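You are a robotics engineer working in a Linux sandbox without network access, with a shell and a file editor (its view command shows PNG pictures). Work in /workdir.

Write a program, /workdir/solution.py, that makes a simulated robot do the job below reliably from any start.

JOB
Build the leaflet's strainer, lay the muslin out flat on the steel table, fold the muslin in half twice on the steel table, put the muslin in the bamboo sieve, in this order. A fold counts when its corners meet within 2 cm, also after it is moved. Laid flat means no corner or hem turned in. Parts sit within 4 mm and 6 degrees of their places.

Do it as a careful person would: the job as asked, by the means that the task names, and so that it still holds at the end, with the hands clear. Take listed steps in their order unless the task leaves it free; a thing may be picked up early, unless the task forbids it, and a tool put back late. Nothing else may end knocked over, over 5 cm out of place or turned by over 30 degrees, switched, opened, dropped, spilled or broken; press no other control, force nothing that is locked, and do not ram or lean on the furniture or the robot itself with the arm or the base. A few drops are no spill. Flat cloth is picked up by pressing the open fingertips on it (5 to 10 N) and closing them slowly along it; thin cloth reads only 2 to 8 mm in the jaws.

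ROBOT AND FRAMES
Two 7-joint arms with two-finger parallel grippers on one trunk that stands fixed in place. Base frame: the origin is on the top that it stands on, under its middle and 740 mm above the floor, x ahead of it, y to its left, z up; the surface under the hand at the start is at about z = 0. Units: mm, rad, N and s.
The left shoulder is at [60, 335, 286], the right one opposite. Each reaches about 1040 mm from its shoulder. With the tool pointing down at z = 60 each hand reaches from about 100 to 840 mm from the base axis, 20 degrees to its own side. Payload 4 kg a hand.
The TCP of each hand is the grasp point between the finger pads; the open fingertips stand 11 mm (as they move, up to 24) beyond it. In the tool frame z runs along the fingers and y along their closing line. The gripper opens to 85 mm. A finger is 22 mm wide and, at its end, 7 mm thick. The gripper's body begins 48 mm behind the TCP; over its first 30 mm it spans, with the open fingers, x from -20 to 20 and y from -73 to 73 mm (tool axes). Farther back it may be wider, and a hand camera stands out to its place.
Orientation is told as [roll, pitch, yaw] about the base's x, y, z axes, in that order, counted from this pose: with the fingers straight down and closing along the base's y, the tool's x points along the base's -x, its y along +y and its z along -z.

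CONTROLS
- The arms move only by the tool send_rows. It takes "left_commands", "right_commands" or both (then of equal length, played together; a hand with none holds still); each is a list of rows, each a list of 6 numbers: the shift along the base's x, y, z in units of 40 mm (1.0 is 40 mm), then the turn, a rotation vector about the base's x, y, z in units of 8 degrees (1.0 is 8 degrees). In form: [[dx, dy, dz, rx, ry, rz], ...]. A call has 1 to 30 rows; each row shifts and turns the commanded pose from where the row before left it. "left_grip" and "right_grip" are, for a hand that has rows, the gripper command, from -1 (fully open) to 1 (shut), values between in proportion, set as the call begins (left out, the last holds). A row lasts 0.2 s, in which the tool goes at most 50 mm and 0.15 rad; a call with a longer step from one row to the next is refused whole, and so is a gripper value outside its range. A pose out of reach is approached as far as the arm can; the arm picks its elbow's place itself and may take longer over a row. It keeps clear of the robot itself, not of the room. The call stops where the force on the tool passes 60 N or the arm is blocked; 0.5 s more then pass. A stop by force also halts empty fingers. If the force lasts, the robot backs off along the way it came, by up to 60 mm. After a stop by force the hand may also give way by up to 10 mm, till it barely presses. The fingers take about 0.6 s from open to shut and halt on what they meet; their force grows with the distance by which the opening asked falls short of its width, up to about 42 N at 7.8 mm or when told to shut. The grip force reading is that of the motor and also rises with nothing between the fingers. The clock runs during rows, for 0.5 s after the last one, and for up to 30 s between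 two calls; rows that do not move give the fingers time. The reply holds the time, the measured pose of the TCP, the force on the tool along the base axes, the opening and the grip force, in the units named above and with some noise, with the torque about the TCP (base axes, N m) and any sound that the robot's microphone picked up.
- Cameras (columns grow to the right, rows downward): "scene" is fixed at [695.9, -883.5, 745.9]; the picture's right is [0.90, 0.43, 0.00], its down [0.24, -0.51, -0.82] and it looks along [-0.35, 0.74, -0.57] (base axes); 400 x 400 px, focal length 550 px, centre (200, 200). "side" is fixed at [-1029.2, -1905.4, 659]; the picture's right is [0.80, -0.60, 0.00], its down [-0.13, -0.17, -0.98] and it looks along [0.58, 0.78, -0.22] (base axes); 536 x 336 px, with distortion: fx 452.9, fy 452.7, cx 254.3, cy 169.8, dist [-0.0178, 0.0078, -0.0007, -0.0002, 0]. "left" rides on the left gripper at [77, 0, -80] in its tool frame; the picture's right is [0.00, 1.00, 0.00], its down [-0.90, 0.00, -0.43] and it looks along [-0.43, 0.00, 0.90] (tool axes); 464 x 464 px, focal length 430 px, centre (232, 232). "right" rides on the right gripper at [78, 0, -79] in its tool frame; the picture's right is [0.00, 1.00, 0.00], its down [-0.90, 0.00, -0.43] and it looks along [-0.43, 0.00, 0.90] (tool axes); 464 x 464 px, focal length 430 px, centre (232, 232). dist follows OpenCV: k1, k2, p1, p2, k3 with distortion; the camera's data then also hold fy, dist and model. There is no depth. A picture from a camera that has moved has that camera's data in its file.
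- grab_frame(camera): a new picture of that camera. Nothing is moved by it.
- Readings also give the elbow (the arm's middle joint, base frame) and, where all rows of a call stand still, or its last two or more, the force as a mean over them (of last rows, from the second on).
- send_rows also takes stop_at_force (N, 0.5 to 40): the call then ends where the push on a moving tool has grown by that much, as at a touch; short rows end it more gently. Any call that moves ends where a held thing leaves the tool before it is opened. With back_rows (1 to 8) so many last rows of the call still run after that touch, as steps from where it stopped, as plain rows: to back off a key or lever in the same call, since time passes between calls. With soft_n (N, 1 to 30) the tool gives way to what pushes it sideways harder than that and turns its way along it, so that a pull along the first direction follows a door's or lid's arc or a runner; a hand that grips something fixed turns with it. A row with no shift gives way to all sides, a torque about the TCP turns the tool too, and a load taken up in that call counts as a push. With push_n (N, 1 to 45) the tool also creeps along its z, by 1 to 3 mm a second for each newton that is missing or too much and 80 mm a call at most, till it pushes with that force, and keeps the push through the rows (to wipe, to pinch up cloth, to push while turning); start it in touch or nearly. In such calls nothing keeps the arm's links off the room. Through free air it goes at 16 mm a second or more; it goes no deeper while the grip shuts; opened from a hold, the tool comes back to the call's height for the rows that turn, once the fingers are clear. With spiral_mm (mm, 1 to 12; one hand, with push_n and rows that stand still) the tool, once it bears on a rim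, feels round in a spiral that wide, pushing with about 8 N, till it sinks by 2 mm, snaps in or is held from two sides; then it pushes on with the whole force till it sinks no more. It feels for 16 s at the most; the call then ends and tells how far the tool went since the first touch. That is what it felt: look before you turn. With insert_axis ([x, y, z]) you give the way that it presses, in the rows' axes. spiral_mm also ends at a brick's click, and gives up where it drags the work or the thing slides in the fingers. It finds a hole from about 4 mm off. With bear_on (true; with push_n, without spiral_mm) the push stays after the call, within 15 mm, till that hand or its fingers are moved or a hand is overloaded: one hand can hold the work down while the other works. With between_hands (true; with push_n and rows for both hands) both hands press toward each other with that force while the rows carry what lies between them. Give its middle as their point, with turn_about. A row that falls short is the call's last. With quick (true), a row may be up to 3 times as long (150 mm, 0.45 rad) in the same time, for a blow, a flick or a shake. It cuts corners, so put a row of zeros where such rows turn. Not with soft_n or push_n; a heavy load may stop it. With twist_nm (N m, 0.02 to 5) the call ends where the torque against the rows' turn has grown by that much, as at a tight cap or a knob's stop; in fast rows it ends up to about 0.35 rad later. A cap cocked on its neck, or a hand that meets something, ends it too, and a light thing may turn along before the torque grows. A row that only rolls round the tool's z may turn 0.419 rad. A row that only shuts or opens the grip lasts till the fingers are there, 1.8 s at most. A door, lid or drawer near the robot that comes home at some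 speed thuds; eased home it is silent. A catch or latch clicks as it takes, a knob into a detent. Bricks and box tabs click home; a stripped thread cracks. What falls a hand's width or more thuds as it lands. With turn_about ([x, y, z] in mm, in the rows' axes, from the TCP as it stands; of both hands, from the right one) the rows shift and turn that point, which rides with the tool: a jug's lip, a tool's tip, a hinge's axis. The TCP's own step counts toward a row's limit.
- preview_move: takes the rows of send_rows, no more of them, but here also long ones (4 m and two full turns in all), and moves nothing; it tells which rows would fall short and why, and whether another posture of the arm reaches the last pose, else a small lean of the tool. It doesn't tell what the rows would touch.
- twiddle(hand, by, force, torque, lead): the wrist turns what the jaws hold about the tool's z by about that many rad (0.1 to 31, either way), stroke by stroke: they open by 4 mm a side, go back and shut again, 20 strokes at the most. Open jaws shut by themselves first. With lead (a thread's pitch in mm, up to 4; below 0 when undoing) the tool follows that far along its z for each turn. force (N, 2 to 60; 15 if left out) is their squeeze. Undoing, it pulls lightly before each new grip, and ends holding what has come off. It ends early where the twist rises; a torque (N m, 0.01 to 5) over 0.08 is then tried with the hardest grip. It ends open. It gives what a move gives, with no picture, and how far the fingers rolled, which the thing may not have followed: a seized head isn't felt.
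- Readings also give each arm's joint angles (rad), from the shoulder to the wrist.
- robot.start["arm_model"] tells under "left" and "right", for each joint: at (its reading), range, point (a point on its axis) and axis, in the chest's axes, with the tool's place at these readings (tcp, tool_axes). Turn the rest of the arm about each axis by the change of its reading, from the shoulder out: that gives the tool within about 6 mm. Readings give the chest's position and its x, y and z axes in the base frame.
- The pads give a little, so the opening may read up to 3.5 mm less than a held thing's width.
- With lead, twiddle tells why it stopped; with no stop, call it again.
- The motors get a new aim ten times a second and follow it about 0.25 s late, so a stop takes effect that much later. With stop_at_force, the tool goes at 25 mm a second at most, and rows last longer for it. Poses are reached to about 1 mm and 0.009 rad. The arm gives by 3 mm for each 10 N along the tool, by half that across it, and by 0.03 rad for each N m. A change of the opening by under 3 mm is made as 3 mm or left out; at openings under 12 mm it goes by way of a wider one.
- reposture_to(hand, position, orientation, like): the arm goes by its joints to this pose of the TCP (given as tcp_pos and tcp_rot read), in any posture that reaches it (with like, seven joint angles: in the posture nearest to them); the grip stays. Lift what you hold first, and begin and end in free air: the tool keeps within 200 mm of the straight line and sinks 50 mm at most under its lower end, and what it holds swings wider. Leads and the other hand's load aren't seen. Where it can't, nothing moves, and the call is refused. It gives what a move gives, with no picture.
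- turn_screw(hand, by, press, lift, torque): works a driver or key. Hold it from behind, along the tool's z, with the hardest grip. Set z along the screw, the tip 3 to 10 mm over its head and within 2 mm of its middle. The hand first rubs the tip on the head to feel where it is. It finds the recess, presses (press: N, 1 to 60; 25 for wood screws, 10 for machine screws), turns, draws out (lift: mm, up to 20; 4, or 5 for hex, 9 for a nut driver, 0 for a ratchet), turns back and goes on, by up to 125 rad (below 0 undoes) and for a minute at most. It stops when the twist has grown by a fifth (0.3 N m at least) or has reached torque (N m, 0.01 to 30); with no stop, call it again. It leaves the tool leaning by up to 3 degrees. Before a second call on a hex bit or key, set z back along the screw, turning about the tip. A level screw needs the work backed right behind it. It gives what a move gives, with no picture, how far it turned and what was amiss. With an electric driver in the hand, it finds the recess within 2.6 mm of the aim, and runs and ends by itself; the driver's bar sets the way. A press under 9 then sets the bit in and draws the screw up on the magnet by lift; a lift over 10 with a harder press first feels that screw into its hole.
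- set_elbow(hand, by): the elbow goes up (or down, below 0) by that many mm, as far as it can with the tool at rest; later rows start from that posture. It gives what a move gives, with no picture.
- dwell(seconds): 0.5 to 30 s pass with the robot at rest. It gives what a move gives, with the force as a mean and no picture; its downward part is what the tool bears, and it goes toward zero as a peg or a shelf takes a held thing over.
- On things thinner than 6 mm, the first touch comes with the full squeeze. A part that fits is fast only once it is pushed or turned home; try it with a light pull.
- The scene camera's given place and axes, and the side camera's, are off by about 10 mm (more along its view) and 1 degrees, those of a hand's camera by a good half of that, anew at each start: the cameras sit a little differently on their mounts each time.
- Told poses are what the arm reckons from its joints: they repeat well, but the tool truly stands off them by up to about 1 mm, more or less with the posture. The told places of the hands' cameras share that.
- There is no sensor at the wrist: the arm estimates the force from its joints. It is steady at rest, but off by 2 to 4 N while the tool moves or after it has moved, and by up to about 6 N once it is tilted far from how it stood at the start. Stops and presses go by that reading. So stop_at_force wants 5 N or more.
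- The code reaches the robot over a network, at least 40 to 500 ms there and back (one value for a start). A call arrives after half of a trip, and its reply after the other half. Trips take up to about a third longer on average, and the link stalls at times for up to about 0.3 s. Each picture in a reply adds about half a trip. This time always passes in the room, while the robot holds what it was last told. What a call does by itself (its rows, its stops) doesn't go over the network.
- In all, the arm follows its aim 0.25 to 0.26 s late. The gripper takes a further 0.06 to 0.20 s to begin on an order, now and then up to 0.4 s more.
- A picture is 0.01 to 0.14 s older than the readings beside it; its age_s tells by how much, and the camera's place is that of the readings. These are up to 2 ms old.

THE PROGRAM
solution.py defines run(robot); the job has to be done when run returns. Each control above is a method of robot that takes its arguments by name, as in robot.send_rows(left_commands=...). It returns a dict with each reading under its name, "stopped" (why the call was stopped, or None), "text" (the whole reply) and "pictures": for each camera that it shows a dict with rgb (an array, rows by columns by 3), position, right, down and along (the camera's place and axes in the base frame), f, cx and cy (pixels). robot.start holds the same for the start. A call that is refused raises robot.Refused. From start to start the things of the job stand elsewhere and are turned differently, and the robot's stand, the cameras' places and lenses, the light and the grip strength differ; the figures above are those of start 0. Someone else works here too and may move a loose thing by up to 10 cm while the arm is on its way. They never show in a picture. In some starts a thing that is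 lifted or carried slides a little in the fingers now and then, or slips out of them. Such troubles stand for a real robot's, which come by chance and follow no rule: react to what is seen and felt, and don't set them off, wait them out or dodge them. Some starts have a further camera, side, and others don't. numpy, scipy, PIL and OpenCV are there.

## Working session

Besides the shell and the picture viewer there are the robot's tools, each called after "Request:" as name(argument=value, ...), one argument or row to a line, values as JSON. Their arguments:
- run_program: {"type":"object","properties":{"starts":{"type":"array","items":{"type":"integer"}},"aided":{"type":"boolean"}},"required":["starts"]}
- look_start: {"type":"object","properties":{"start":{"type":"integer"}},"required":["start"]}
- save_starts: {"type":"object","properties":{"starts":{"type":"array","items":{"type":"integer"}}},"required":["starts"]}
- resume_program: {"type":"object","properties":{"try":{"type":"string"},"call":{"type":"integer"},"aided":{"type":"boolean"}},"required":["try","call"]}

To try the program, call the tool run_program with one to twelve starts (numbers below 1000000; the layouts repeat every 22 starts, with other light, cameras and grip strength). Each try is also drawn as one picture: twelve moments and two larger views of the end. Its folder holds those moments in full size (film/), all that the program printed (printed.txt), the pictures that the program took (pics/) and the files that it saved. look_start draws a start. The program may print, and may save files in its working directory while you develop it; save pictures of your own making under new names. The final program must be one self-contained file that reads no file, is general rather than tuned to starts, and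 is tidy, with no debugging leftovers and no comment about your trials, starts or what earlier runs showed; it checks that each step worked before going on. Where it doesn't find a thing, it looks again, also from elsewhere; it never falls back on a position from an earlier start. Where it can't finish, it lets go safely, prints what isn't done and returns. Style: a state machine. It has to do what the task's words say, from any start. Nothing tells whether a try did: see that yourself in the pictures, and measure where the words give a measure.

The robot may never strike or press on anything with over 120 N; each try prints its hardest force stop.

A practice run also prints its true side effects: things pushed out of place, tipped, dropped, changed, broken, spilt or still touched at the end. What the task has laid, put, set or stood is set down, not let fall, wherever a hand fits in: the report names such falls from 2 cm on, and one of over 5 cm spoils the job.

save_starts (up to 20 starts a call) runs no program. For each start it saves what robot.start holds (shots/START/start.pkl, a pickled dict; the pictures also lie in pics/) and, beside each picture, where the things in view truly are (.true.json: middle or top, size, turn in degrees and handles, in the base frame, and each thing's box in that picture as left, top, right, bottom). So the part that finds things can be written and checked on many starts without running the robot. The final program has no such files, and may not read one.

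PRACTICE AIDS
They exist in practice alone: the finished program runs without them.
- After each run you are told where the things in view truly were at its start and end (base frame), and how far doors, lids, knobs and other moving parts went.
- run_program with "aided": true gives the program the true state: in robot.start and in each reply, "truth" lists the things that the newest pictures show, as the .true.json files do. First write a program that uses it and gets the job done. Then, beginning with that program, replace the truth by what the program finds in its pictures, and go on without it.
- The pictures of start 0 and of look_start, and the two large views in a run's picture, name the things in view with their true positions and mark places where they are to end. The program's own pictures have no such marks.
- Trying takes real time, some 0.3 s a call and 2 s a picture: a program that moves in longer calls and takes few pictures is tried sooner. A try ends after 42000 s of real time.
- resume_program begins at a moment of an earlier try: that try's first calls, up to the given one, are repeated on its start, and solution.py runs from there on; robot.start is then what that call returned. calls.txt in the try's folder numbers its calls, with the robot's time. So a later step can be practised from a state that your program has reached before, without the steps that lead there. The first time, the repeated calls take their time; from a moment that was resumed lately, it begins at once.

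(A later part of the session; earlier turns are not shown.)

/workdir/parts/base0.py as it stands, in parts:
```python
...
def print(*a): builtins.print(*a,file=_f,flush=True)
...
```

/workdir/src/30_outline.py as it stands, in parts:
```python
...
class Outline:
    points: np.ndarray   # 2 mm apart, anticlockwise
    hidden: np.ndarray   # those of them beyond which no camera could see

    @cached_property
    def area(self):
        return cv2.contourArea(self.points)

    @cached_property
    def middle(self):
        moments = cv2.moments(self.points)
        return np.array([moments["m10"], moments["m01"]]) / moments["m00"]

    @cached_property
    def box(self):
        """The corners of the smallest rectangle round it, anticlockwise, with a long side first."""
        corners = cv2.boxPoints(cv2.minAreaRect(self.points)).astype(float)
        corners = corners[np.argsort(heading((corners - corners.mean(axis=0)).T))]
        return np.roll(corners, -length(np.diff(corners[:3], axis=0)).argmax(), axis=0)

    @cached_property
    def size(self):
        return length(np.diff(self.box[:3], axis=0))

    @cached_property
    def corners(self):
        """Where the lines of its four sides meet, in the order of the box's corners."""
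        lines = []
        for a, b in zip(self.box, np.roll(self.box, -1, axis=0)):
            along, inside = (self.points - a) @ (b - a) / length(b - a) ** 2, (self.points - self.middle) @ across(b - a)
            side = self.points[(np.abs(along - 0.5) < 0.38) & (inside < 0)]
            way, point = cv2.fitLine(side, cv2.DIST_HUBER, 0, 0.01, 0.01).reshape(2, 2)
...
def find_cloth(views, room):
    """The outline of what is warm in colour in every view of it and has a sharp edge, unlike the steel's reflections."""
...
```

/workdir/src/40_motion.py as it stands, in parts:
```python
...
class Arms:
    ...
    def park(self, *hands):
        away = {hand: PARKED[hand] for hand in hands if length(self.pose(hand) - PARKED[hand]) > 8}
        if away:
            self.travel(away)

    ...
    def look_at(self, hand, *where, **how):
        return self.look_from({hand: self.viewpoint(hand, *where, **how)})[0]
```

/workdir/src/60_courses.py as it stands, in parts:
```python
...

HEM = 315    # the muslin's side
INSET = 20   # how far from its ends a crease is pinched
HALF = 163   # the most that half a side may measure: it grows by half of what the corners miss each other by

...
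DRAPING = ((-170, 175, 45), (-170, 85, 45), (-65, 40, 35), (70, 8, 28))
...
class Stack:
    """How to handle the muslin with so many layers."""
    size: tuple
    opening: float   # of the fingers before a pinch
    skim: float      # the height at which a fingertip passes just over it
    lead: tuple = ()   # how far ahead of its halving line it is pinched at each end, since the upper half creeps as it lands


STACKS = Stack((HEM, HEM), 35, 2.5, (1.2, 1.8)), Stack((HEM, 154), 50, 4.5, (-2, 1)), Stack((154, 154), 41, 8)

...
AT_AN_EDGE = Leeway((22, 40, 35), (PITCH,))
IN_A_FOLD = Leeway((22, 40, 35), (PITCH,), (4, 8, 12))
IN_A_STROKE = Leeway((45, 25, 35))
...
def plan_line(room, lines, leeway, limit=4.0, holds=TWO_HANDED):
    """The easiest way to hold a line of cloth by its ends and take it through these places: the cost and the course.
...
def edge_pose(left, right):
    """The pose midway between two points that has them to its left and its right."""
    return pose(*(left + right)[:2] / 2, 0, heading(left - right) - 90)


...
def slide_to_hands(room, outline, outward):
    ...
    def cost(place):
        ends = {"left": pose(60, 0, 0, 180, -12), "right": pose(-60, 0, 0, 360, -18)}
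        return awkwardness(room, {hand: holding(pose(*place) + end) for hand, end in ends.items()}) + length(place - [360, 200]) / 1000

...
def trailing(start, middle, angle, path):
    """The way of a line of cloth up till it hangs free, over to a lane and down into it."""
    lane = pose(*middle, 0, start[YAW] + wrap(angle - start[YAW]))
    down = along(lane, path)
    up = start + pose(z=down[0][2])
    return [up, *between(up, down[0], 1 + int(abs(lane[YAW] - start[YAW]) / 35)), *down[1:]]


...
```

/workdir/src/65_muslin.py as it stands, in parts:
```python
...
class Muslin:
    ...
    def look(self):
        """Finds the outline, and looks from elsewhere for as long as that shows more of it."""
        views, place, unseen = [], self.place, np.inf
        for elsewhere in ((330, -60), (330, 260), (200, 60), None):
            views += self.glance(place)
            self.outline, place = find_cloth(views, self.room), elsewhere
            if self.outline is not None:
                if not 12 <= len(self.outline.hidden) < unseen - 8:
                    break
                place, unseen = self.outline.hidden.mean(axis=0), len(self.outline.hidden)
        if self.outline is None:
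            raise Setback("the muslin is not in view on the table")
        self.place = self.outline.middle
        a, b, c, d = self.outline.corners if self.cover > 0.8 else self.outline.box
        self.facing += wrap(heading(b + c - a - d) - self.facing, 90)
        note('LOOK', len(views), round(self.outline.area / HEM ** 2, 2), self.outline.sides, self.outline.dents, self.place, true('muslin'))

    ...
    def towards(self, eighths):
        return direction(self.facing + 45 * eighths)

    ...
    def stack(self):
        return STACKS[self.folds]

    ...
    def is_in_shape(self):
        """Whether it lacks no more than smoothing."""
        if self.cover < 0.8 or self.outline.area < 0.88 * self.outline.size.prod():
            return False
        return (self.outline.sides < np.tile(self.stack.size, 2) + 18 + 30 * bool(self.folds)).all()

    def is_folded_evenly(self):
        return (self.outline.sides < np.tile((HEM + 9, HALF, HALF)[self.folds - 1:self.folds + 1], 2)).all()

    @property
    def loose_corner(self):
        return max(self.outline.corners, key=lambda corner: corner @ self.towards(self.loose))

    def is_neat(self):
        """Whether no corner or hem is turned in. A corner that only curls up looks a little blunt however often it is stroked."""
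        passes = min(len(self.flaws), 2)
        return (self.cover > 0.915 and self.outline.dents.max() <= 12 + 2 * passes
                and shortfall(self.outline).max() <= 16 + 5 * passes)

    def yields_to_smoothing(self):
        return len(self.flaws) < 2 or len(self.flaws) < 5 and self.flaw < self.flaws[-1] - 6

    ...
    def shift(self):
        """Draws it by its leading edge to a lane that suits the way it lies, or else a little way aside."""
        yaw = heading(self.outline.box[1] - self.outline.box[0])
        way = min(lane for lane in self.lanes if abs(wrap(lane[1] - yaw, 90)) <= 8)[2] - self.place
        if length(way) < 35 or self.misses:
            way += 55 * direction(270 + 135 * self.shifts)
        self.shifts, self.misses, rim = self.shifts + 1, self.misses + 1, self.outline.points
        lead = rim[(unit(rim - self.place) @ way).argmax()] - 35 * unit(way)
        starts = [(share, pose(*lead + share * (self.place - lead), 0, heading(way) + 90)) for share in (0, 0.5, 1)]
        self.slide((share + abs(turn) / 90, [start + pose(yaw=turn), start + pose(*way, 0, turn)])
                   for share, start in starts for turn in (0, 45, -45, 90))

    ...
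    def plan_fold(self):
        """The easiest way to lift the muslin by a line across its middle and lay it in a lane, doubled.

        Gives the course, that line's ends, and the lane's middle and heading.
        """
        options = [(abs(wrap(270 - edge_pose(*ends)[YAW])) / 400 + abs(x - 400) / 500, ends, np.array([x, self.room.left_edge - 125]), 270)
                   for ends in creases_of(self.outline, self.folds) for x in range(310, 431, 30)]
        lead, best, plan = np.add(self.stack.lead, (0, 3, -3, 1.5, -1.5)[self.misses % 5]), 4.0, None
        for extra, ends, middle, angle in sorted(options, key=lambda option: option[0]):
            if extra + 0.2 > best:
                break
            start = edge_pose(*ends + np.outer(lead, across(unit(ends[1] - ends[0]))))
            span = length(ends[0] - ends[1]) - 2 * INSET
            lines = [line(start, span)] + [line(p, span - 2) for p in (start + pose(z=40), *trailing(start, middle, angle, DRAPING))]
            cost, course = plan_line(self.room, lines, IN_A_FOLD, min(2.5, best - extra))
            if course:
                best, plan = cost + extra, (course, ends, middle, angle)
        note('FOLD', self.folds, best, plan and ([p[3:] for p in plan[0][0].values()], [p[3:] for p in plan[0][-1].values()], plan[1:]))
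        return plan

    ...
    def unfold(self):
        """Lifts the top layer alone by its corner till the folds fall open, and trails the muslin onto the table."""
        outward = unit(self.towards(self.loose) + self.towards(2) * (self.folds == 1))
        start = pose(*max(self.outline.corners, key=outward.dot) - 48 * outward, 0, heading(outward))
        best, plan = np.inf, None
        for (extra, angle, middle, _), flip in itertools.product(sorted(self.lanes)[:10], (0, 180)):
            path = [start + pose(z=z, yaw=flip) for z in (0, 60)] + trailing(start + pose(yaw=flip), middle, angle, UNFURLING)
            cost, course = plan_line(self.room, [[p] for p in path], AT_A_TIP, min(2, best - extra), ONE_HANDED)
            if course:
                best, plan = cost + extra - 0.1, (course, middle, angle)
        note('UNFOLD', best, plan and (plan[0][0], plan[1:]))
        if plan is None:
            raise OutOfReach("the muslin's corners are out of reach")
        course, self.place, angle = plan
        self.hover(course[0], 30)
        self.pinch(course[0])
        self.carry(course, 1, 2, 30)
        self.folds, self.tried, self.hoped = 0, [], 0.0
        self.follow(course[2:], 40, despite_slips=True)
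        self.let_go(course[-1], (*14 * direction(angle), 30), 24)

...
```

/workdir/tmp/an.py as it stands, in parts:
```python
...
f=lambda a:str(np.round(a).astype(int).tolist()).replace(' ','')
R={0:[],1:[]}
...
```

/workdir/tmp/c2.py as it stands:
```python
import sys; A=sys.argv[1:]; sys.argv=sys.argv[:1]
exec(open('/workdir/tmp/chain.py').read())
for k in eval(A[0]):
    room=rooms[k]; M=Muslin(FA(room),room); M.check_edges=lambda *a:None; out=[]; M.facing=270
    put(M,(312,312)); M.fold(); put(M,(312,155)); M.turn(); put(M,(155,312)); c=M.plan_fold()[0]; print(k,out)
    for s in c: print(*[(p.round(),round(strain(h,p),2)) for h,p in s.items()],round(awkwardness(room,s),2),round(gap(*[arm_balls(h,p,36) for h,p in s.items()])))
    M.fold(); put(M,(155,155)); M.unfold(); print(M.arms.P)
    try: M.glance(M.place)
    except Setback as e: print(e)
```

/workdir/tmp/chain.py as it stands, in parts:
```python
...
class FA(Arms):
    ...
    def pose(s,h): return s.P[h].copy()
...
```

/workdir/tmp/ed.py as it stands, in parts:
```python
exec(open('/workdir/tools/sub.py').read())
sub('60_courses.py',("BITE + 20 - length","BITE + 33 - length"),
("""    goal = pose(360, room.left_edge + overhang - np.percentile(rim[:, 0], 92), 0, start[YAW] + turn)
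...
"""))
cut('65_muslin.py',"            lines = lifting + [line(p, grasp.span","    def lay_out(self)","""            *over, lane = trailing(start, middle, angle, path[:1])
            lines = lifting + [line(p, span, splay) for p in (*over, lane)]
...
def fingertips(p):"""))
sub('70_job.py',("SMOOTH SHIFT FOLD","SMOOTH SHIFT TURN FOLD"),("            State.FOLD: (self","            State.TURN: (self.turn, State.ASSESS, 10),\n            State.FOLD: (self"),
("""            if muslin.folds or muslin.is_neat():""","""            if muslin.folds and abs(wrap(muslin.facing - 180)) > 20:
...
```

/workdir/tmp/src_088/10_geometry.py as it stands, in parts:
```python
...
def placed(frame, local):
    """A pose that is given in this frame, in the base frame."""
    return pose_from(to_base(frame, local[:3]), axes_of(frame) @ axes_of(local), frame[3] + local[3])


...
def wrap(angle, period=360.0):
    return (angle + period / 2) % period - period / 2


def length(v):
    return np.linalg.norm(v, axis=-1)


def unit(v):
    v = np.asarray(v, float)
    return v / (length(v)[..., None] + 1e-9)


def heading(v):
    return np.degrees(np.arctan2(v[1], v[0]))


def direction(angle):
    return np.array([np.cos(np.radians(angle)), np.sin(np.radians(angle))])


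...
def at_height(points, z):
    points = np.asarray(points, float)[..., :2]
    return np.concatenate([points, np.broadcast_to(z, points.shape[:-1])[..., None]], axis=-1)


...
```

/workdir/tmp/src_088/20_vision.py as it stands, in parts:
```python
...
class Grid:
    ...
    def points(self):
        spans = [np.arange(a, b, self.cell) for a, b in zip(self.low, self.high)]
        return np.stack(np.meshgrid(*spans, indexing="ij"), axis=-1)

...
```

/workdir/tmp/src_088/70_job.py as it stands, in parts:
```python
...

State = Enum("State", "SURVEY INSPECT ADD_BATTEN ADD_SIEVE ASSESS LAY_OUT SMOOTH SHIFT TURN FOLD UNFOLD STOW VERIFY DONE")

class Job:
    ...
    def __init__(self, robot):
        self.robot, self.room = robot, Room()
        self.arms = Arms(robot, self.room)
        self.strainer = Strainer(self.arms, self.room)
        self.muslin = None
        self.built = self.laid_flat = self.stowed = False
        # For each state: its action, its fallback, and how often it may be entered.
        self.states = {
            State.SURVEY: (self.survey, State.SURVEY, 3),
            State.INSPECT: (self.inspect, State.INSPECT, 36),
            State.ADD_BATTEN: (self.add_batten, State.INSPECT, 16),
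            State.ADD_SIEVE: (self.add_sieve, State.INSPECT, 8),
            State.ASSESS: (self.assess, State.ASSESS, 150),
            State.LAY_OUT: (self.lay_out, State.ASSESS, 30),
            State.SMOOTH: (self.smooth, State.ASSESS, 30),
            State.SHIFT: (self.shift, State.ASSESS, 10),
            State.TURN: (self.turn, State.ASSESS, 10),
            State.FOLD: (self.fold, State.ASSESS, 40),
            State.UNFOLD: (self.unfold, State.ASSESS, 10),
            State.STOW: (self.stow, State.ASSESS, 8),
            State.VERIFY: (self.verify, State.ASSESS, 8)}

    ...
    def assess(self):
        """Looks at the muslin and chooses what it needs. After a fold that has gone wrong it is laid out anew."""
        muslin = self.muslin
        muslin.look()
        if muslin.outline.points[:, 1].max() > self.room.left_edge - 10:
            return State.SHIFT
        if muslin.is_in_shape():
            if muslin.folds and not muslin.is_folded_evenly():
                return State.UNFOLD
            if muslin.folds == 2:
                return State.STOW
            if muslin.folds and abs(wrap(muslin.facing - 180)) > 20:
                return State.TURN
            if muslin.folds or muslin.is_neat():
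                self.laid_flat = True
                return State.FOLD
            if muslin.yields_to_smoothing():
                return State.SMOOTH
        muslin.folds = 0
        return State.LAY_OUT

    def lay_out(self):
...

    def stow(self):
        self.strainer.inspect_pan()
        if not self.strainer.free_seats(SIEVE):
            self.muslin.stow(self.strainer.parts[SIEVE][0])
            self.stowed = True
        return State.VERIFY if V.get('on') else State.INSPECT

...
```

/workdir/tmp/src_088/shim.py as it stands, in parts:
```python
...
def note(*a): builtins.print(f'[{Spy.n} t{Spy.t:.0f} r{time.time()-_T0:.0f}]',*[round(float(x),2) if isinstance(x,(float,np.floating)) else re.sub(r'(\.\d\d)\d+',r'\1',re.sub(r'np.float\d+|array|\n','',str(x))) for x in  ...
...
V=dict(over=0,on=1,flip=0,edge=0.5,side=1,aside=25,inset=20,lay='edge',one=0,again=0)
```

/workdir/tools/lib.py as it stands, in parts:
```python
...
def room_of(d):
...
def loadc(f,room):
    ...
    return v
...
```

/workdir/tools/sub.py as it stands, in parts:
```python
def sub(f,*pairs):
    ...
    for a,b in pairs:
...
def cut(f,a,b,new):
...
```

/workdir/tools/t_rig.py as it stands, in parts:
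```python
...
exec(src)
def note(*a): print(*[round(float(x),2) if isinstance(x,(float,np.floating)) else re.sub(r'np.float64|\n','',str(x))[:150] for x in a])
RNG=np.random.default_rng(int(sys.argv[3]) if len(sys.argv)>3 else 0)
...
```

```bash
cd /workdir; cat > tmp/e.py <<'E'
exec(open('/workdir/tools/sub.py').read())
sub('60_courses.py',('(4, 8, 12))','(8, 12, 22))'),
('''INSET = 20   # how far from its ends a crease is pinched
''',''),
('''    lead: tuple = ()   # how far ahead of its halving line it is pinched at each end, since the upper half creeps as it lands
''','''    pinches: tuple   # at each end of a crease: how far ahead of it, how far inside the edge, and how far leaning out
'''),
('''STACKS = Stack((HEM, HEM), 35, 2.5, (1.2, 1.8)), Stack((HEM, 154), 50, 4.5, (-2, 1)), Stack((154, 154), 41, 8)''',
'''STACKS = (Stack((HEM, HEM), 35, 2.5, ((1.2, 20, 0), (1.8, 20, 0))),
          Stack((HEM, 154), 50, 4.5, ((-2, 25, 9), (1, 17, 21))),
          Stack((154, 154), 41, 8, ()))'''),
('''        ends = {"left": pose(60, 0, 0, 180, -12), "right": pose(-60, 0, 0, 360, -18)}''','''        ends = {"left": pose(53, 0, 0, 180, -9), "right": pose(-60, 0, 0, 360, -21)}'''))
cut('65_muslin.py','        lead, best, plan = np.add','            cost, course = plan_line(self.room, lines, IN_A_FOLD','''        retry, best, plan = (0, 3, -3, 1.5, -1.5)[self.misses % 5], 4.0, None
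        for extra, ends, middle, angle in sorted(options, key=lambda option: option[0]):
            if extra + 0.2 > best:
                break
            start, half = placed(edge_pose(*ends), pose(retry)), length(ends[0] - ends[1]) / 2
            lines = [[placed(p, pose(ahead, side * (half - inset - (p is not start)), roll=-side * lean))
                      for side, (ahead, inset, lean) in zip((1, -1), self.stack.pinches)]
                     for p in (start, start + pose(z=40), *trailing(start, middle, angle, DRAPING))]
''')
E
python3 tmp/e.py; python3 tmp/c2.py 1,8,20 | sed 's/array//g; s/np.float64//g'; python3 tmp/chain.py 0,3,7,10,19,21
```

```text
1 ['[290, 299]', 'F0.74', '[310, 374]', 'S0.06', '[335, 225]', 'F0.59']
(([391., 228.,  25., 181.,  -9.,   0.]), 0.0) (([268., 223.,  26., 361., -15.,   0.]), 0.0) 0.06 31
(([390., 230.,  66., 181.,  -9.,   6.]), 0.0) (([269., 220.,  67., 361., -15.,   6.]), 0.0) 0.0 34
(([390., 230., 201., 181.,  -9.,   6.]), 0.0) (([269., 220., 202., 361., -15.,   6.]), 0.0) 0.0 34
(([395., 531., 201., 186.,  -6., -39.]), 0.0) (([273., 524., 195., 345.,  -9.,  59.]), 0.0) 0.12 34
(([395., 531., 111., 186.,  -6., -39.]), 0.0) (([273., 524., 105., 345.,  -9.,  59.]), 0.0) 0.12 46
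(([395., 429.,  67., 185.,  -7., -29.]), 0.0) (([274., 423.,  64., 348., -11.,  43.]), 0.0) 0.0 38
(([395., 297.,  35., 184.,  -8., -22.]), 0.0) (([274., 290.,  33., 350., -12.,  36.]), 0.0) 0.0 37
{'left': ([290. ,  61.8, 133.3, 180. ,   0. , -20. ]), 'right': ([273.9, 270.1, 127.5, 349.8, -12.4,  35.7])}
8 ['[310, 251]', 'F0.13', '[400, 326]', 'S0.00', '[360, 200]', 'F0.18']
(([416., 203.,  25., 181.,  -9.,   0.]), 0.0) (([291., 198.,  26., 361., -21.,   0.]), 0.0) 0.0 45
(([415., 203.,  65., 181.,  -9.,   0.]), 0.0) (([292., 198.,  66., 361., -21.,   0.]), 0.0) 0.01 34
(([415., 203., 200., 181.,  -9.,   0.]), 0.0) (([292., 195., 202., 361., -21.,   6.]), 0.0) 0.0 44
(([455., 481., 200., 186.,  -6., -45.]), 0.0) (([332., 476., 196., 345., -15.,  59.]), 0.0) 0.0 41
(([455., 481., 110., 186.,  -6., -45.]), 0.0) (([332., 478., 107., 345., -15.,  53.]), 0.0) 0.0 44
(([455., 379.,  67., 185.,  -7., -35.]), 0.0) (([332., 375.,  65., 348., -17.,  43.]), 0.0) 0.0 44
(([455., 247.,  35., 184.,  -8., -28.]), 0.0) (([332., 242.,  34., 350., -18.,  36.]), 0.0) 0.0 44
{'left': ([310. ,  16.2, 133.2, 180. ,   0. , -14. ]), 'right': ([331.9, 222.4, 127.9, 349.8, -18.4,  35.7])}
20 ['[250, 140]', 'F1.11', '[310, 275]', 'S0.00', '[340, 180]', 'F0.90']
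(([396., 183.,  25., 181.,  -9.,   0.]), 0.0) (([273., 178.,  26., 361., -15.,   0.]), 0.0) 0.06 31
(([395., 185.,  66., 181.,  -9.,   6.]), 0.0) (([274., 175.,  67., 361., -15.,   6.]), 0.0) 0.0 34
(([395., 185., 201., 181.,  -9.,   6.]), 0.0) (([274., 175., 202., 361., -15.,   6.]), 0.0) 0.0 34
(([365., 432., 201., 186.,  -6., -39.]), 0.0) (([247., 424., 194., 351.,  -3.,  59.]), 0.0) 0.03 32
(([365., 432., 111., 186.,  -6., -39.]), 0.0) (([247., 424., 104., 351.,  -3.,  59.]), 0.0) 0.03 32
(([365., 332.,  68., 185.,  -7., -23.]), 0.0) (([247., 321.,  62., 354.,  -5.,  49.]), 0.0) 0.0 37
(([365., 200.,  35., 184.,  -8., -16.]), 0.0) (([245., 190.,  33., 356., -12.,  36.]), 0.0) 0.0 35
{'left': ([ 96.2, -31.2, 135. , -33. ,  30. ,   8. ]), 'right': ([245.3, 170.5, 127.5, 355.8, -12.4,  35.7])}
0 [330, 200] F0.22 [400, 275] S0.00 [360, 200] F0.16 [400, 275] stow U-1.56 S0.00 3
3 [290, 200] F0.33 [370, 275] S0.00 [360, 200] F0.24 [370, 275] stow U-1.06 S0.00 3
7 [310, 248] F0.22 [370, 323] S0.00 [360, 200] F0.15 [400, 323] stow U-1.41 S0.00 3
10 [290, 248] F0.10 [400, 323] S0.00 [360, 200] F0.18 [400, 323] stow U-0.98 S0.00 2
19 [310, 251] F0.13 [400, 326] S0.00 [340, 200] F0.19 [400, 326] stow U-1.22 S0.00 2
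21 [310, 248] F0.22 [370, 323] S0.00 [360, 200] F0.18 [400, 323] stow U-1.52 S0.00 3
```

```bash
cd /workdir; cat > tools/sl.py <<'E'
import glob,collections,sys
N=collections.Counter(); S=collections.defaultdict(list)
for d in sorted(glob.glob('/workdir/runs/*')):
    if d[14:17]<sys.argv[1]: continue
    st=None; ev=[]; k=0
    try: L=open(d+'/log.txt').read().split('\n')
    except: continue
    for l in L:
        if ' STATE ' in l: st=l.split('STATE ')[1]; N[st]+=1
        if 'pinched' in l: k+=1
        if 'left the tool' in l and 'SETBACK' not in l: ev.append(f'{st}#{k}'); S[st].append(d[14:])
    if ev: print(d[14:],ev,k)
print(N,{k:len(v) for k,v in S.items()})
E
python3 tools/sl.py 055; grep -h -B3 -A6 "left the tool" runs/088_start155/log.txt | cut -c1-330; ls runs/088_start155; tail -5 runs/088_start164/printed.txt
```

```text
069_start120 ['ADD_BATTEN#0', 'ADD_BATTEN#0'] 5
069_start122 ['ADD_BATTEN#0', 'ADD_BATTEN#0'] 5
069_start126 ['SHIFT#4'] 11
069_start127 ['ADD_BATTEN#0'] 6
069_start129 ['LAY_OUT#1'] 5
073_start131 ['LAY_OUT#5'] 6
073_start134 ['LAY_OUT#5'] 8
073_start135 ['WIPE#2'] 2
073_start136 ['LAY_OUT#6'] 7
073_start140 ['WIPE#5'] 6
079_start144 ['ADD_BATTEN#0'] 7
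079_start148 ['TURN#3'] 5
088_start155 ['ADD_BATTEN#0', 'TURN#4'] 4
088_start158 ['ADD_BATTEN#0'] 9
088_start159 ['LAY_OUT#2'] 9
088_start160 ['ADD_BATTEN#0'] 9
088_start164 ['LAY_OUT#2', 'LAY_OUT#4'] 8
088_start174 ['LAY_OUT#1'] 4
Counter({'ASSESS': 655, 'LAY_OUT': 217, 'INSPECT': 209, 'SMOOTH': 128, 'ADD_BATTEN': 110, 'FOLD': 87, 'WIPE': 65, 'ADD_SIEVE': 51, 'SURVEY': 50, 'SHIFT': 48, 'TURN': 20, 'STOW': 11, 'VERIFY': 11, 'FOLD_AGAIN': 8, 'UNFOLD': 7}) {'ADD_BATTEN': 9, 'SHIFT': 1, 'LAY_OUT': 8, 'WIPE': 2, 'TURN': 2}
[68 t141 r174] examine [484.7 295.2 313.4 335.4 232.9] [([290.0, -215.0, 79.0], 0.0, 0), ([502.0, 361.0, 13.0], -74.0, 0)]
[70 t144 r179] close up 0.69 1.0
[78 t166 r204] held [(([ 288. , -325.2,  115.8,  179.7,    0.5,    0.1]), (0.96)), (([ 288. , -325.1,  115.8,  179.7,    0.5,    0.1]), (0.96)), (([ 303.4, -325.3,  115.7,  179.7,    0.8,    0.1]), (0.68)), (([ 288. , -325.1,  115.7,  179.7,    0.5,    0.1]), (0.96))] expected [ 289.  -325.2  116.3  179.7   -0.1    0.1] pan [ 28
[80 t168 r207]    ! send_rows ['stopped in row 1 (left hand): the held thing left the tool; the commanded pose is now the measured one']
[80 t168 r207] SETBACK stopped in row 1 (left hand): the held thing left the tool; the commanded pose is now the measured one
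[82 t174 r213] STATE INSPECT
[86 t180 r222] panfit [ 290.3 -269.7   -0.    -0.     0.     0. ] 1.7 0.96
[86 t180 r222] pan [ 290.3 -269.7   -0.    -0.     0.     0. ] [(([ 290.1, -213.8,   66.7,   -0.1,    0.1,    0. ]), (0.92)), (([ 291.3, -325. ,   67. ,    0. ,   -0. ,    0. ]), (0.76))] [([290.0, -270.0, 38.0], 0.0, 0)] [([290.0, -215.0, 79.0], 0.0, 0), ([291.0, -325.0, 79.0], 0.0, 0), ([261.0, 332.0, 21.0], 0.0, 0)]
[86 t180 r222] STATE ADD_SIEVE
[95 t192 r236] examine [400.] [([290.0, -215.0, 79.0], 0.0, 0), ([291.0, -325.0, 79.0], 0.0, 0)]
[97 t196 r240] close up 0.24 1.0
--
[223 t474 r1337] LOOK 4 0.5 [316.1 156.3 313.9 157.7] [2.1 2.5 3.4 5.4] [392.4 372.2] [([[549, 446, 1], [237, 446, 5], [243, 447, 6], [547, 442, 3]], 14.0, 0.49, [5, 6, 304, 306, 310, 312])]
[223 t474 r1337] STATE TURN
[223 t474 r1338] SLIDE 0.14 [{'right': ([392.3, 364.7,  26.2, 269.4,  18. ,   0. ])}, {'right': ([319.9, 322.6,  26.2, 269.4,  18. ,   0. ])}, {'right': ([312.6, 330. ,  26.2, 180. ,  18. ,   0. ])}, {'right': ([312.6, 305.7,  26.2, 180. ,  18. ,   0. ])}]
[230 t494 r1425]    ! send_rows ['stopped in row 3 (right hand): the held thing left the tool; the commanded pose is now the measured one']
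[230 t494 r1425] SETBACK row 1 steps farther than a row can; nothing moved
[233 t504 r1433]    ! reposture_to []
[233 t504 r1433] STATE ASSESS
[236 t507 r1437] LOOK 2 0.49 [309.4 159.  315.4 155.4] [2.4 6.7 1.1 3.3] [317.3 316.8] [([[398, 163, 1], [389, 473, 5], [390, 467, 5], [394, 165, 3]], 14.0, 0.5, [5, 6, 302, 304, 308, 310])]
[236 t507 r1437] STATE TURN
[236 t507 r1438] SLIDE 0.53 [{'left': ([319.8, 316.9,  25. , 181.1,  -6. ,   0. ])}, {'left': ([322.5, 320. ,  25. , 181.1,  -6. ,   0. ])}, {'left': ([320. , 317.5,  25. ,  90. ,  -6. ,   0. ])}, {'left': ([360. , 382.4,  25. ,  90. ,  -6. ,   0. ])}]
calls.txt
film
film.png
log.txt
p004.pkl
p005.pkl
p007.pkl
p008.pkl
p011.pkl
p012.pkl
p014.pkl
p015.pkl
p017.pkl
p018.pkl
p022.pkl
p024.pkl
p026.pkl
p027.pkl
p029.pkl
p030.pkl
p033.pkl
p036.pkl
p038.pkl
p045.pkl
p055.pkl
p057.pkl
p059.pkl
p060.pkl
p062.pkl
p063.pkl
p066.pkl
p068.pkl
p070.pkl
p077.pkl
p084.pkl
p086.pkl
p088.pkl
p089.pkl
p091.pkl
p092.pkl
p095.pkl
p097.pkl
p104.pkl
p112.pkl
p114.pkl
p116.pkl
p117.pkl
p132.pkl
p133.pkl
p146.pkl
p147.pkl
p149.pkl
p150.pkl
p152.pkl
p153.pkl
p166.pkl
p167.pkl
p169.pkl
p170.pkl
p183.pkl
p184.pkl
p186.pkl
p187.pkl
p200.pkl
p201.pkl
p203.pkl
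p204.pkl
p206.pkl
p207.pkl
p219.pkl
p220.pkl
p222.pkl
p223.pkl
p235.pkl
p236.pkl
p245.pkl
p246.pkl
p248.pkl
p249.pkl
p258.pkl
p259.pkl
p268.pkl
p269.pkl
p278.pkl
p279.pkl
p281.pkl
p282.pkl
p291.pkl
p292.pkl
p301.pkl
p302.pkl
p304.pkl
p305.pkl
p314.pkl
p315.pkl
p317.pkl
p318.pkl
p327.pkl
p328.pkl
p337.pkl
p338.pkl
p340.pkl
p341.pkl
p350.pkl
p351.pkl
p360.pkl
p361.pkl
pics
printed.txt
solution.py
state.pk
ADD_BATTEN: the batten is not where it was
LAY_OUT: row 1 steps farther than a row can; nothing moved
TIME LIMIT
Done.
```

```bash
cd /workdir; cat > tmp/an4.py <<'E'
__name__='x'
exec(open('/workdir/tmp/an.py').read())
for e in sorted(R[0],key=lambda e:length(e['got']).max()):
    o=Outline(e['o1'][0],[]); X=o.extremes; k=(X@[1,1]).argmin(); X=np.roll(X,-k,axis=0); s=length(np.roll(X,-1,axis=0)-X)
    X0=e['o'].extremes; X0=np.roll(X0,-(X0@[1,1]).argmin(),axis=0); s0=length(np.roll(X0,-1,axis=0)-X0)
    print(e['key'][0][-3:],f(length(e['got'])),f(e['got']),'sides',f(np.roll(o.sides,-k)),'ext',f(s),'flat',f(s0),'dents',f(np.roll(o.dents,-k)),round((o.area/2)**.5,1),round(e['o'].area**.5/2,1))
E
python3 tmp/an4.py
```

```text
159 [4,6] [[-3,-3],[4,-4]] sides [314,153,317,157] ext [315,155,317,156] flat [306,310,316,310] dents [3,2,4,4] 156.4 154.5
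155 [6,4] [[6,1],[-2,-4]] sides [316,156,314,158] ext [317,155,314,156] flat [305,310,307,302] dents [2,3,3,5] 156.9 152.1
161 [6,6] [[-6,-1],[3,-5]] sides [312,158,315,155] ext [317,155,322,158] flat [312,298,309,316] dents [1,4,5,0] 156.8 152.4
159 [2,8] [[0,-2],[0,-8]] sides [312,155,316,156] ext [310,155,313,153] flat [307,309,311,306] dents [3,1,8,6] 155.6 153.3
154 [7,9] [[6,-4],[7,-5]] sides [310,154,314,156] ext [313,156,318,156] flat [309,312,312,314] dents [1,1,3,4] 155.8 154.5
146 [9,7] [[-7,-6],[-7,-1]] sides [306,159,319,149] ext [309,156,321,153] flat [312,308,309,307] dents [1,2,6,10] 154.8 153.2
163 [9,7] [[6,-7],[-1,-7]] sides [310,156,318,152] ext [311,154,316,153] flat [315,305,311,306] dents [1,1,10,2] 154.9 154.5
151 [5,11] [[-5,-2],[-8,-7]] sides [314,153,320,159] ext [315,149,322,156] flat [314,308,314,310] dents [1,4,3,4] 156.5 153.9
148 [8,11] [[-6,-5],[-11,-3]] sides [310,156,320,156] ext [314,152,319,153] flat [313,303,313,313] dents [2,3,6,6] 156.1 154.4
162 [8,11] [[-7,4],[-9,-7]] sides [312,157,319,153] ext [315,154,324,155] flat [313,307,307,301] dents [0,5,5,1] 155.7 152.7
149 [6,12] [[-2,-6],[-10,-6]] sides [309,155,319,157] ext [312,156,319,156] flat [311,309,305,304] dents [1,1,5,6] 156.2 152.6
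158 [4,12] [[0,4],[6,-10]] sides [311,154,317,157] ext [311,150,319,157] flat [303,308,314,313] dents [2,10,7,1] 155.4 153.8
147 [2,12] [[1,-2],[12,2]] sides [311,147,318,145] ext [312,154,319,158] flat [297,300,312,306] dents [1,1,5,7] 152.6 151.9
160 [13,5] [[-8,-10],[-4,3]] sides [304,144,319,156] ext [306,149,324,155] flat [300,307,319,309] dents [1,1,4,12] 152.4 152.4
142 [10,14] [[-1,-10],[13,-4]] sides [307,156,316,155] ext [311,156,318,157] flat [308,308,317,302] dents [1,1,5,4] 155.5 152.9
153 [8,14] [[-2,-8],[-8,11]] sides [312,151,316,157] ext [313,155,317,154] flat [308,304,312,303] dents [4,3,11,6] 154.6 153.7
157 [17,3] [[14,-9],[3,1]] sides [313,157,319,156] ext [315,154,318,155] flat [313,314,313,314] dents [1,14,4,8] 156.2 155.1
144 [21,21] [[-1,-21],[2,-21]] sides [312,164,314,164] ext [315,166,315,163] flat [307,306,315,300] dents [1,3,2,3] 159.9 151.3
156 [22,21] [[-12,-19],[-17,-12]] sides [312,152,325,156] ext [315,156,327,156] flat [308,305,305,305] dents [3,1,3,13] 156.3 151.4
163 [19,27] [[-19,-4],[-14,23]] sides [313,162,331,144] ext [314,162,331,154] flat [303,301,312,312] dents [0,2,17,1] 156.7 153.2
150 [28,11] [[-7,-27],[-11,2]] sides [309,155,324,157] ext [313,155,319,165] flat [309,308,311,307] dents [1,0,5,9] 157.3 152.9
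```

```bash
cd /workdir; cat > tmp/an5.py <<'E'
__name__='x'
exec(open('/workdir/tmp/an.py').read())
g=lambda e:length((e['C1'][:,None]-e['C1'])[...,:2]).max()
for e in sorted(R[1],key=g):
    o=Outline(e['o1'][0],[]); X=o.extremes; k=(X@[1,1]).argmin(); X=np.roll(X,-k,axis=0); s=length(np.roll(X,-1,axis=0)-X); C=e['C1']
    print(e['key'][0][-3:],round(g(e)),round(length(C[:,None]-C).max()),f(np.ptp(C,axis=0)),'sides',f(np.roll(o.sides,-k)),'ext',f(s),'dents',f(np.roll(o.dents,-k)),round(o.area**.5,1),'diag',round(length(X[0]-X[2])/2**.5,1),round(s[1:3].mean(),1))
E
python3 tmp/an5.py
```

```text
147 5 9 [5,4,9] sides [155,153,158,153] ext [159,154,159,152] dents [5,3,3,3] 154.3 diag 154.1 156.1
159 5 12 [5,1,11] sides [160,156,156,156] ext [158,158,158,155] dents [10,8,5,4] 155.8 diag 155.8 157.7
137 8 9 [2,8,6] sides [156,151,158,145] ext [159,151,160,147] dents [7,3,3,2] 152.3 diag 153.0 155.7
151 12 12 [6,11,8] sides [154,158,157,156] ext [157,160,159,156] dents [3,2,5,1] 156.2 diag 159.0 159.7
148 14 16 [8,11,14] sides [156,157,156,149] ext [156,157,156,152] dents [2,3,4,1] 154.2 diag 153.8 156.5
159 14 14 [11,11,2] sides [153,160,165,157] ext [155,158,164,159] dents [1,3,11,2] 158.4 diag 159.9 160.9
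160 14 29 [10,12,27] sides [152,149,160,155] ext [154,150,160,153] dents [2,1,7,3] 153.5 diag 155.9 155.2
153 15 29 [10,13,25] sides [161,150,159,149] ext [163,153,161,149] dents [8,2,8,7] 153.5 diag 151.9 157.0
162 16 16 [9,13,10] sides [153,157,161,154] ext [155,157,160,155] dents [1,1,8,1] 156.1 diag 157.3 158.5
161 17 20 [12,12,11] sides [156,159,166,154] ext [156,157,164,154] dents [4,3,11,2] 158.0 diag 156.8 160.7
154 19 19 [11,15,3] sides [152,164,166,158] ext [152,166,164,160] dents [4,2,14,2] 159.3 diag 162.2 165.1
163 19 20 [8,18,12] sides [158,163,161,155] ext [155,162,161,155] dents [6,2,11,4] 158.0 diag 157.6 161.5
149 19 22 [11,17,13] sides [155,165,159,157] ext [158,166,159,157] dents [4,2,11,1] 158.6 diag 161.7 162.8
142 22 23 [22,6,7] sides [156,158,168,157] ext [159,159,168,155] dents [4,3,3,6] 159.2 diag 160.6 163.5
144 23 23 [23,1,10] sides [165,156,169,155] ext [167,156,168,156] dents [1,12,4,2] 160.5 diag 162.0 162.3
157 24 27 [18,20,18] sides [153,168,168,151] ext [157,165,169,153] dents [1,3,14,1] 159.1 diag 161.9 167.1
146 26 27 [16,21,13] sides [155,170,160,156] ext [156,169,160,159] dents [3,2,17,1] 159.1 diag 163.6 164.4
158 45 46 [35,29,8] sides [155,188,175,153] ext [156,180,174,156] dents [1,9,33,1] 164.0 diag 171.0 176.7
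150 46 47 [43,23,7] sides [151,163,187,149] ext [160,162,181,148] dents [6,7,13,10] 160.5 diag 160.6 171.8
```

```bash
cd /workdir; cat > tmp/an6.py <<'E'
__name__='x'
exec(open('/workdir/tmp/an.py').read())
rows=[]
for e in R[0]:
    o=e['o']; room=room_of(e['d']); VS=[loadc(x,room) for x in e['o0'][1]]
    for X,d in zip(o.extremes,o.dents):
        j=length(e['C0'][:,:2]-X).argmin(); rows.append((e['C0'][j,2],length(o.points-X).min(),d,length(e['C0'][j,:2]-X)))
rows=np.array(sorted(rows))
for lo,hi in ((0,3),(4,9),(10,30)):
    r=rows[(rows[:,0]>=lo)&(rows[:,0]<=hi)]; print(lo,hi,len(r),f(np.sort(r[:,1])), f(np.sort(r[:,3])))
E
python3 tmp/an6.py
```

```text
0 3 51 [1,1,2,2,2,2,3,3,3,3,3,3,3,3,3,3,3,3,3,3,3,3,3,3,3,3,3,4,4,4,4,4,4,4,4,4,5,5,5,5,5,5,5,6,6,6,7,7,7,7,9] [1,1,1,1,1,1,1,1,1,1,1,2,2,2,2,2,2,2,2,2,2,3,3,3,3,3,3,3,3,3,3,3,4,4,4,5,5,5,5,5,6,6,6,7,7,7,7,8,8,8,18]
4 9 16 [1,1,2,2,2,2,3,3,3,3,3,4,4,5,5,7] [1,1,2,2,2,2,3,3,3,3,4,5,5,5,6,6]
10 30 17 [1,2,2,2,3,3,3,4,5,5,7,7,7,9,9,13,16] [3,3,4,4,4,5,5,5,5,6,7,8,9,10,12,19,20]
```

```bash
cd /workdir; cat > tmp/e.py <<'E'
exec(open('/workdir/tools/sub.py').read())
cut('30_outline.py','''    @cached_property
    def sides(self):''','''    @cached_property
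    def tips(self):''','''    @cached_property
    def sides(self):
        return length(np.roll(self.corners, -1, axis=0) - self.corners)

    @cached_property
    def extremes(self):
        """How far it reaches out at each corner, along both sides: hems may bow inward between these points."""
        axes, places = unit(np.diff(self.box[:3], axis=0)), []
        for corner in self.corners:
            ways, distances = axes * np.sign(axes @ (corner - self.middle))[:, None], length(self.points - corner)
            places.append((self.points[distances < distances.min() + 18] @ ways.T).max(axis=0) @ ways)
        return np.array(places)

    @cached_property
    def dents(self):
        """How far the outline stays from each of its corners. A blunt tip counts for more."""
        short, blunt = (length(places[:, None] - self.points).min(axis=1) for places in (self.corners, self.extremes))
        return np.maximum(short, blunt + 5.5)

''')
sub('60_courses.py',('''HEM = 315    # the muslin's side
HALF = 163   # the most that half a side may measure: it grows by half of what the corners miss each other by
''','''HEM = 315   # the muslin's side
'''))
sub('65_muslin.py',
('''        self.facing += wrap(heading(b + c - a - d) - self.facing, 90)
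''','''        self.facing += wrap(heading(b + c - a - d) + 90 - self.facing, 180 if self.folds == 1 else 90)
'''),
('''        return (self.outline.sides < np.tile((HEM + 9, HALF, HALF)[self.folds - 1:self.folds + 1], 2)).all()
''','''        """Whether its corners meet. Where they do not, the sides that they lie between come out too long."""
        ends = self.outline.extremes
        excess = length(np.roll(ends, -1, axis=0) - ends) - np.tile(self.stack.size, 2)
        note('EXCESS', excess)
        return self.is_in_shape() and excess.max() < 10.5 and (excess + np.roll(excess, 1)).max() < 14.5

    def corner_height(self):
        """How high the folded muslin's corners stand: in a low view across it, they seem to lie farther out."""
        corner = self.loose_corner
        outward = unit(corner - self.place)
        self.arms.park("right")
        view = self.arms.look_at("left", at_height(corner - 20 * outward, 0), 360, [heading(outward)], [58])
        seen = find_cloth([view], self.room) or self.outline
        seeming, real = (((outline.points - view.position[:2]) @ outward).max() for outline in (seen, self.outline))
        note('RISE', view.position[2] * (1 - real / seeming), seen is self.outline)
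        return view.position[2] * (1 - real / seeming)
'''),
('''        return max(self.outline.corners, key=lambda corner: corner @ self.towards(self.loose))
''','''        return max(self.outline.extremes, key=self.towards(self.loose).dot)
'''),
('''max(self.outline.corners, key=outward.dot) - 48''','''max(self.outline.extremes, key=outward.dot) - 48'''))
cut('65_muslin.py','''        """Draws it by its leading edge''','''        lead = rim[''','''        """Draws it by its leading edge to a lane that suits the way it lies, or else a little way aside."""
        yaw, rim = heading(self.outline.box[1] - self.outline.box[0]), self.outline.points
        home = min(lane for lane in self.lanes if abs(wrap(lane[1] - yaw, 90)) <= 8 or not self.is_in_shape())[2] - self.place
        ways = [home] * (not self.misses) + [home + 45 * direction(270 + 135 * (self.shifts + k)) for k in range(8)]
        way = max(ways, key=lambda way: min(25, length(way), self.room.distances(at_height(rim + way, 5)).min(),
                                            self.room.left_edge - (rim + way)[:, 1].max() - 15))
        self.shifts, self.misses = self.shifts + 1, self.misses + 1
''')
sub('70_job.py',('''        if muslin.is_in_shape():
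            if muslin.folds and not muslin.is_folded_evenly():
                return State.UNFOLD
            if muslin.folds == 2:
                return State.STOW
            if muslin.folds and abs(wrap(muslin.facing - 180)) > 20:
                return State.TURN
            if muslin.folds or muslin.is_neat():
                self.laid_flat = True
                return State.FOLD
            if muslin.yields_to_smoothing():
                return State.SMOOTH
        muslin.folds = 0
        return State.LAY_OUT
''','''        if muslin.folds and muslin.cover < 1.35:
            if not muslin.is_folded_evenly() and not (muslin.folds == 2 and muslin.is_in_shape() and V['go']):
                return State.UNFOLD
            if muslin.folds == 2:
                return State.CHECK_CORNERS
            return State.TURN if abs(wrap(muslin.facing - 180)) > 20 else State.FOLD
        muslin.folds = 0
        if muslin.is_in_shape() and muslin.is_neat():
            self.laid_flat = True
            return State.FOLD
        return State.SMOOTH if muslin.is_in_shape() and muslin.yields_to_smoothing() else State.LAY_OUT
'''),
('FOLD UNFOLD STOW','FOLD UNFOLD CHECK_CORNERS STOW'),
('''            State.STOW: (self.stow''','''            State.CHECK_CORNERS: (self.check_corners, State.STOW, 20),
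            State.STOW: (self.stow'''),
('''    def stow(self):''','''    def check_corners(self):
        return State.STOW if self.muslin.corner_height() < 16 or V['go'] else State.UNFOLD

    def stow(self):'''))
E
python3 tmp/e.py; sed -i 's/V=dict(over=0.*/V=dict(on=1,flip=0,edge=0.5,go=1)/' src/shim.py; grep -n "class View" -A48 src/20_vision.py; sed -n '/SH@212/p' /dev/null; grep -A7 "STATE SHIFT" runs/088_start154/log.txt | cut -c1-250 | head -20;  grep -B4 -A3 "now the measured" runs/088_start154/log.txt | cut -c1-300
```

```text
33:class View:
34-    """A hand camera's picture, with that camera's mounting error and, once known, its colour cast."""
35-
36-    def __init__(self, picture, hand, mount, cast=None):
37-        self.hand, self.mount, self.known_cast = hand, mount, cast
38-        self.rgb = np.asarray(picture["rgb"], np.float32)
39-        self.told_place = np.array(picture["position"], float)
40-        self.told_axes = np.array([picture["right"], picture["down"], picture["along"]], float).T
41-        self.focal, self.centre = picture["f"], np.array([picture["cx"], picture["cy"]]) - 0.5
42-        self.clear = np.zeros(self.rgb.shape[:2], np.uint8)
43-        self.clear[2:-2, 2:-2] = 1
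44-
45-    def camera(self, mount=None):
46-        mount = self.mount if mount is None else mount
47-        return self.told_place + self.told_axes @ mount[:3], self.told_axes @ axes_of(mount)
48-
49-    def project(self, points, mount=None):
50-        place, axes = self.camera(mount)
51-        local = (np.asarray(points) - place) @ axes
52-        return self.centre + self.focal * local[..., :2] / np.maximum(local[..., 2:], 1.0)
53-
54-    def rays(self, pixels):
55-        return unit(at_height((np.asarray(pixels) - self.centre) / self.focal, 1.0) @ self.camera()[1].T)
56-
57-    def hide(self, points):
58-        """Leaves out what a solid with these corners covers."""
59-        place, axes = self.camera()
60-        ahead = points[(points - place) @ axes[:, 2] > 15]
61-        if len(ahead) > 2:
62-            cv2.fillConvexPoly(self.clear, cv2.convexHull(self.project(ahead).astype(np.int32)), 0)
63-
64-    def without(self, things):
65-        """A copy of the view that leaves these things out."""
66-        view = copy.copy(self)
67-        view.clear = self.clear.copy()
68-        for thing in things:
69-            for solid in thing.solids():
70-                view.hide(solid)
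71-        return view
72-
73-    def from_above(self, image, grid, z):
74-        """The image laid on the plane at height z, and where on it the camera has a clear view."""
75-        pixels = self.project(at_height(grid.points, z))
76-        seen = sample(self.clear, pixels) > 0.99
77-        return sample(image, pixels) * seen, seen
78-
79-    @cached_property
80-    def cast(self):
81-        """The steel's colour in this picture."""
[220 t539 r1511] STATE SHIFT
[220 t539 r1512] SLIDE 0.0 [{'right': ([330.1,  52. ,  24. , 270. ,   0. ,   0. ])}, {'right': ([ 330.2, -156. ,   24. ,  270. ,    0. ,    0. ])}]
[227 t560 r1542] STATE ASSESS
[236 t571 r1555] LOOK 6 0.54 [467.1 259.7 214.8 234.5] [79.7 59.8 55.1  1.2] [329.9 228.9] [([[326, 274, 1], [336, 44, 5], [308, 276, 4], [347, 420, -2]], 23.0, 0.56, [18, 148, 149, 230, 234, 376])]
[236 t571 r1555] STATE SHIFT
[236 t571 r1555] SLIDE 0.0 [{'right': ([359.8,  99.4,  24. , 282.9,   0. ,   0. ])}, {'right': ([398.8, -70.6,  24. , 282.9,   0. ,   0. ])}]
[243 t592 r1622] STATE ASSESS
[246 t597 r1628] LOOK 2 0.55 [492.  247.9 212.9 237.8] [89.5 70.7 40.8  0.5] [350.7  65.8] [([[340, 108, 1], [383, -117, 5], [322, 107, 4], [338, 256, 1]], 23.0, 0.56, [18, 148, 150, 229, 232, 376])]
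[246 t597 r1628] STATE LAY_OUT
[246 t597 r1628] PAIR [(1.25), (1.4), (2.15)]
[246 t597 r1629] GRASP 0 False  270 [330. 200.]
[248 t605 r1639] off [([ 0.5, -0.6]), ([-0.5,  0. ])]
[295 t730 r2305] stroke None right [270.5  88.6  25.  274.7  -6.    0. ] [ 0.1 -0.4  3.5  0.1 -0.3  0.1] [ 1.2  1.3 -0.9] [ 0.1  0.7 11.4]
[301 t752 r2381] stroke None right [186.5 169.3  24.  361.9   0.    0. ] [0.7 0.2 2.5 0.3 0.  0.1] [0.5 2.9 1.1] [ 1.3  1.8 12.8]
[307 t772 r2435] stroke None right [385.8  60.2  24.   88.7   0.    0. ] [ 0.4 -0.   3.   0.   0.3  0.1] [-1.2  0.  -0.7] [0.  1.5 9.1]
[309 t783 r2449]    ! send_rows ['right hand out of reach, approached as far as the arm can: row 26 (row 26: the arm would meet the other arm; short by 12.0 mm and 0.0 rad)', 'stops so far: 1', 'stopped in row 27 (left hand): the arm was blocked (arm near the other arm); the commanded pose i
[309 t783 r2449] SETBACK stopped in row 27 (left hand): the arm was blocked (arm near the other arm); the commanded pose is now the measured one
[310 t784 r2450]    ! send_rows ['stops so far: 1']
[311 t789 r2455]    ! send_rows ['stops so far: 1']
[312 t796 r2462]    ! reposture_to ['stops so far: 1']
```

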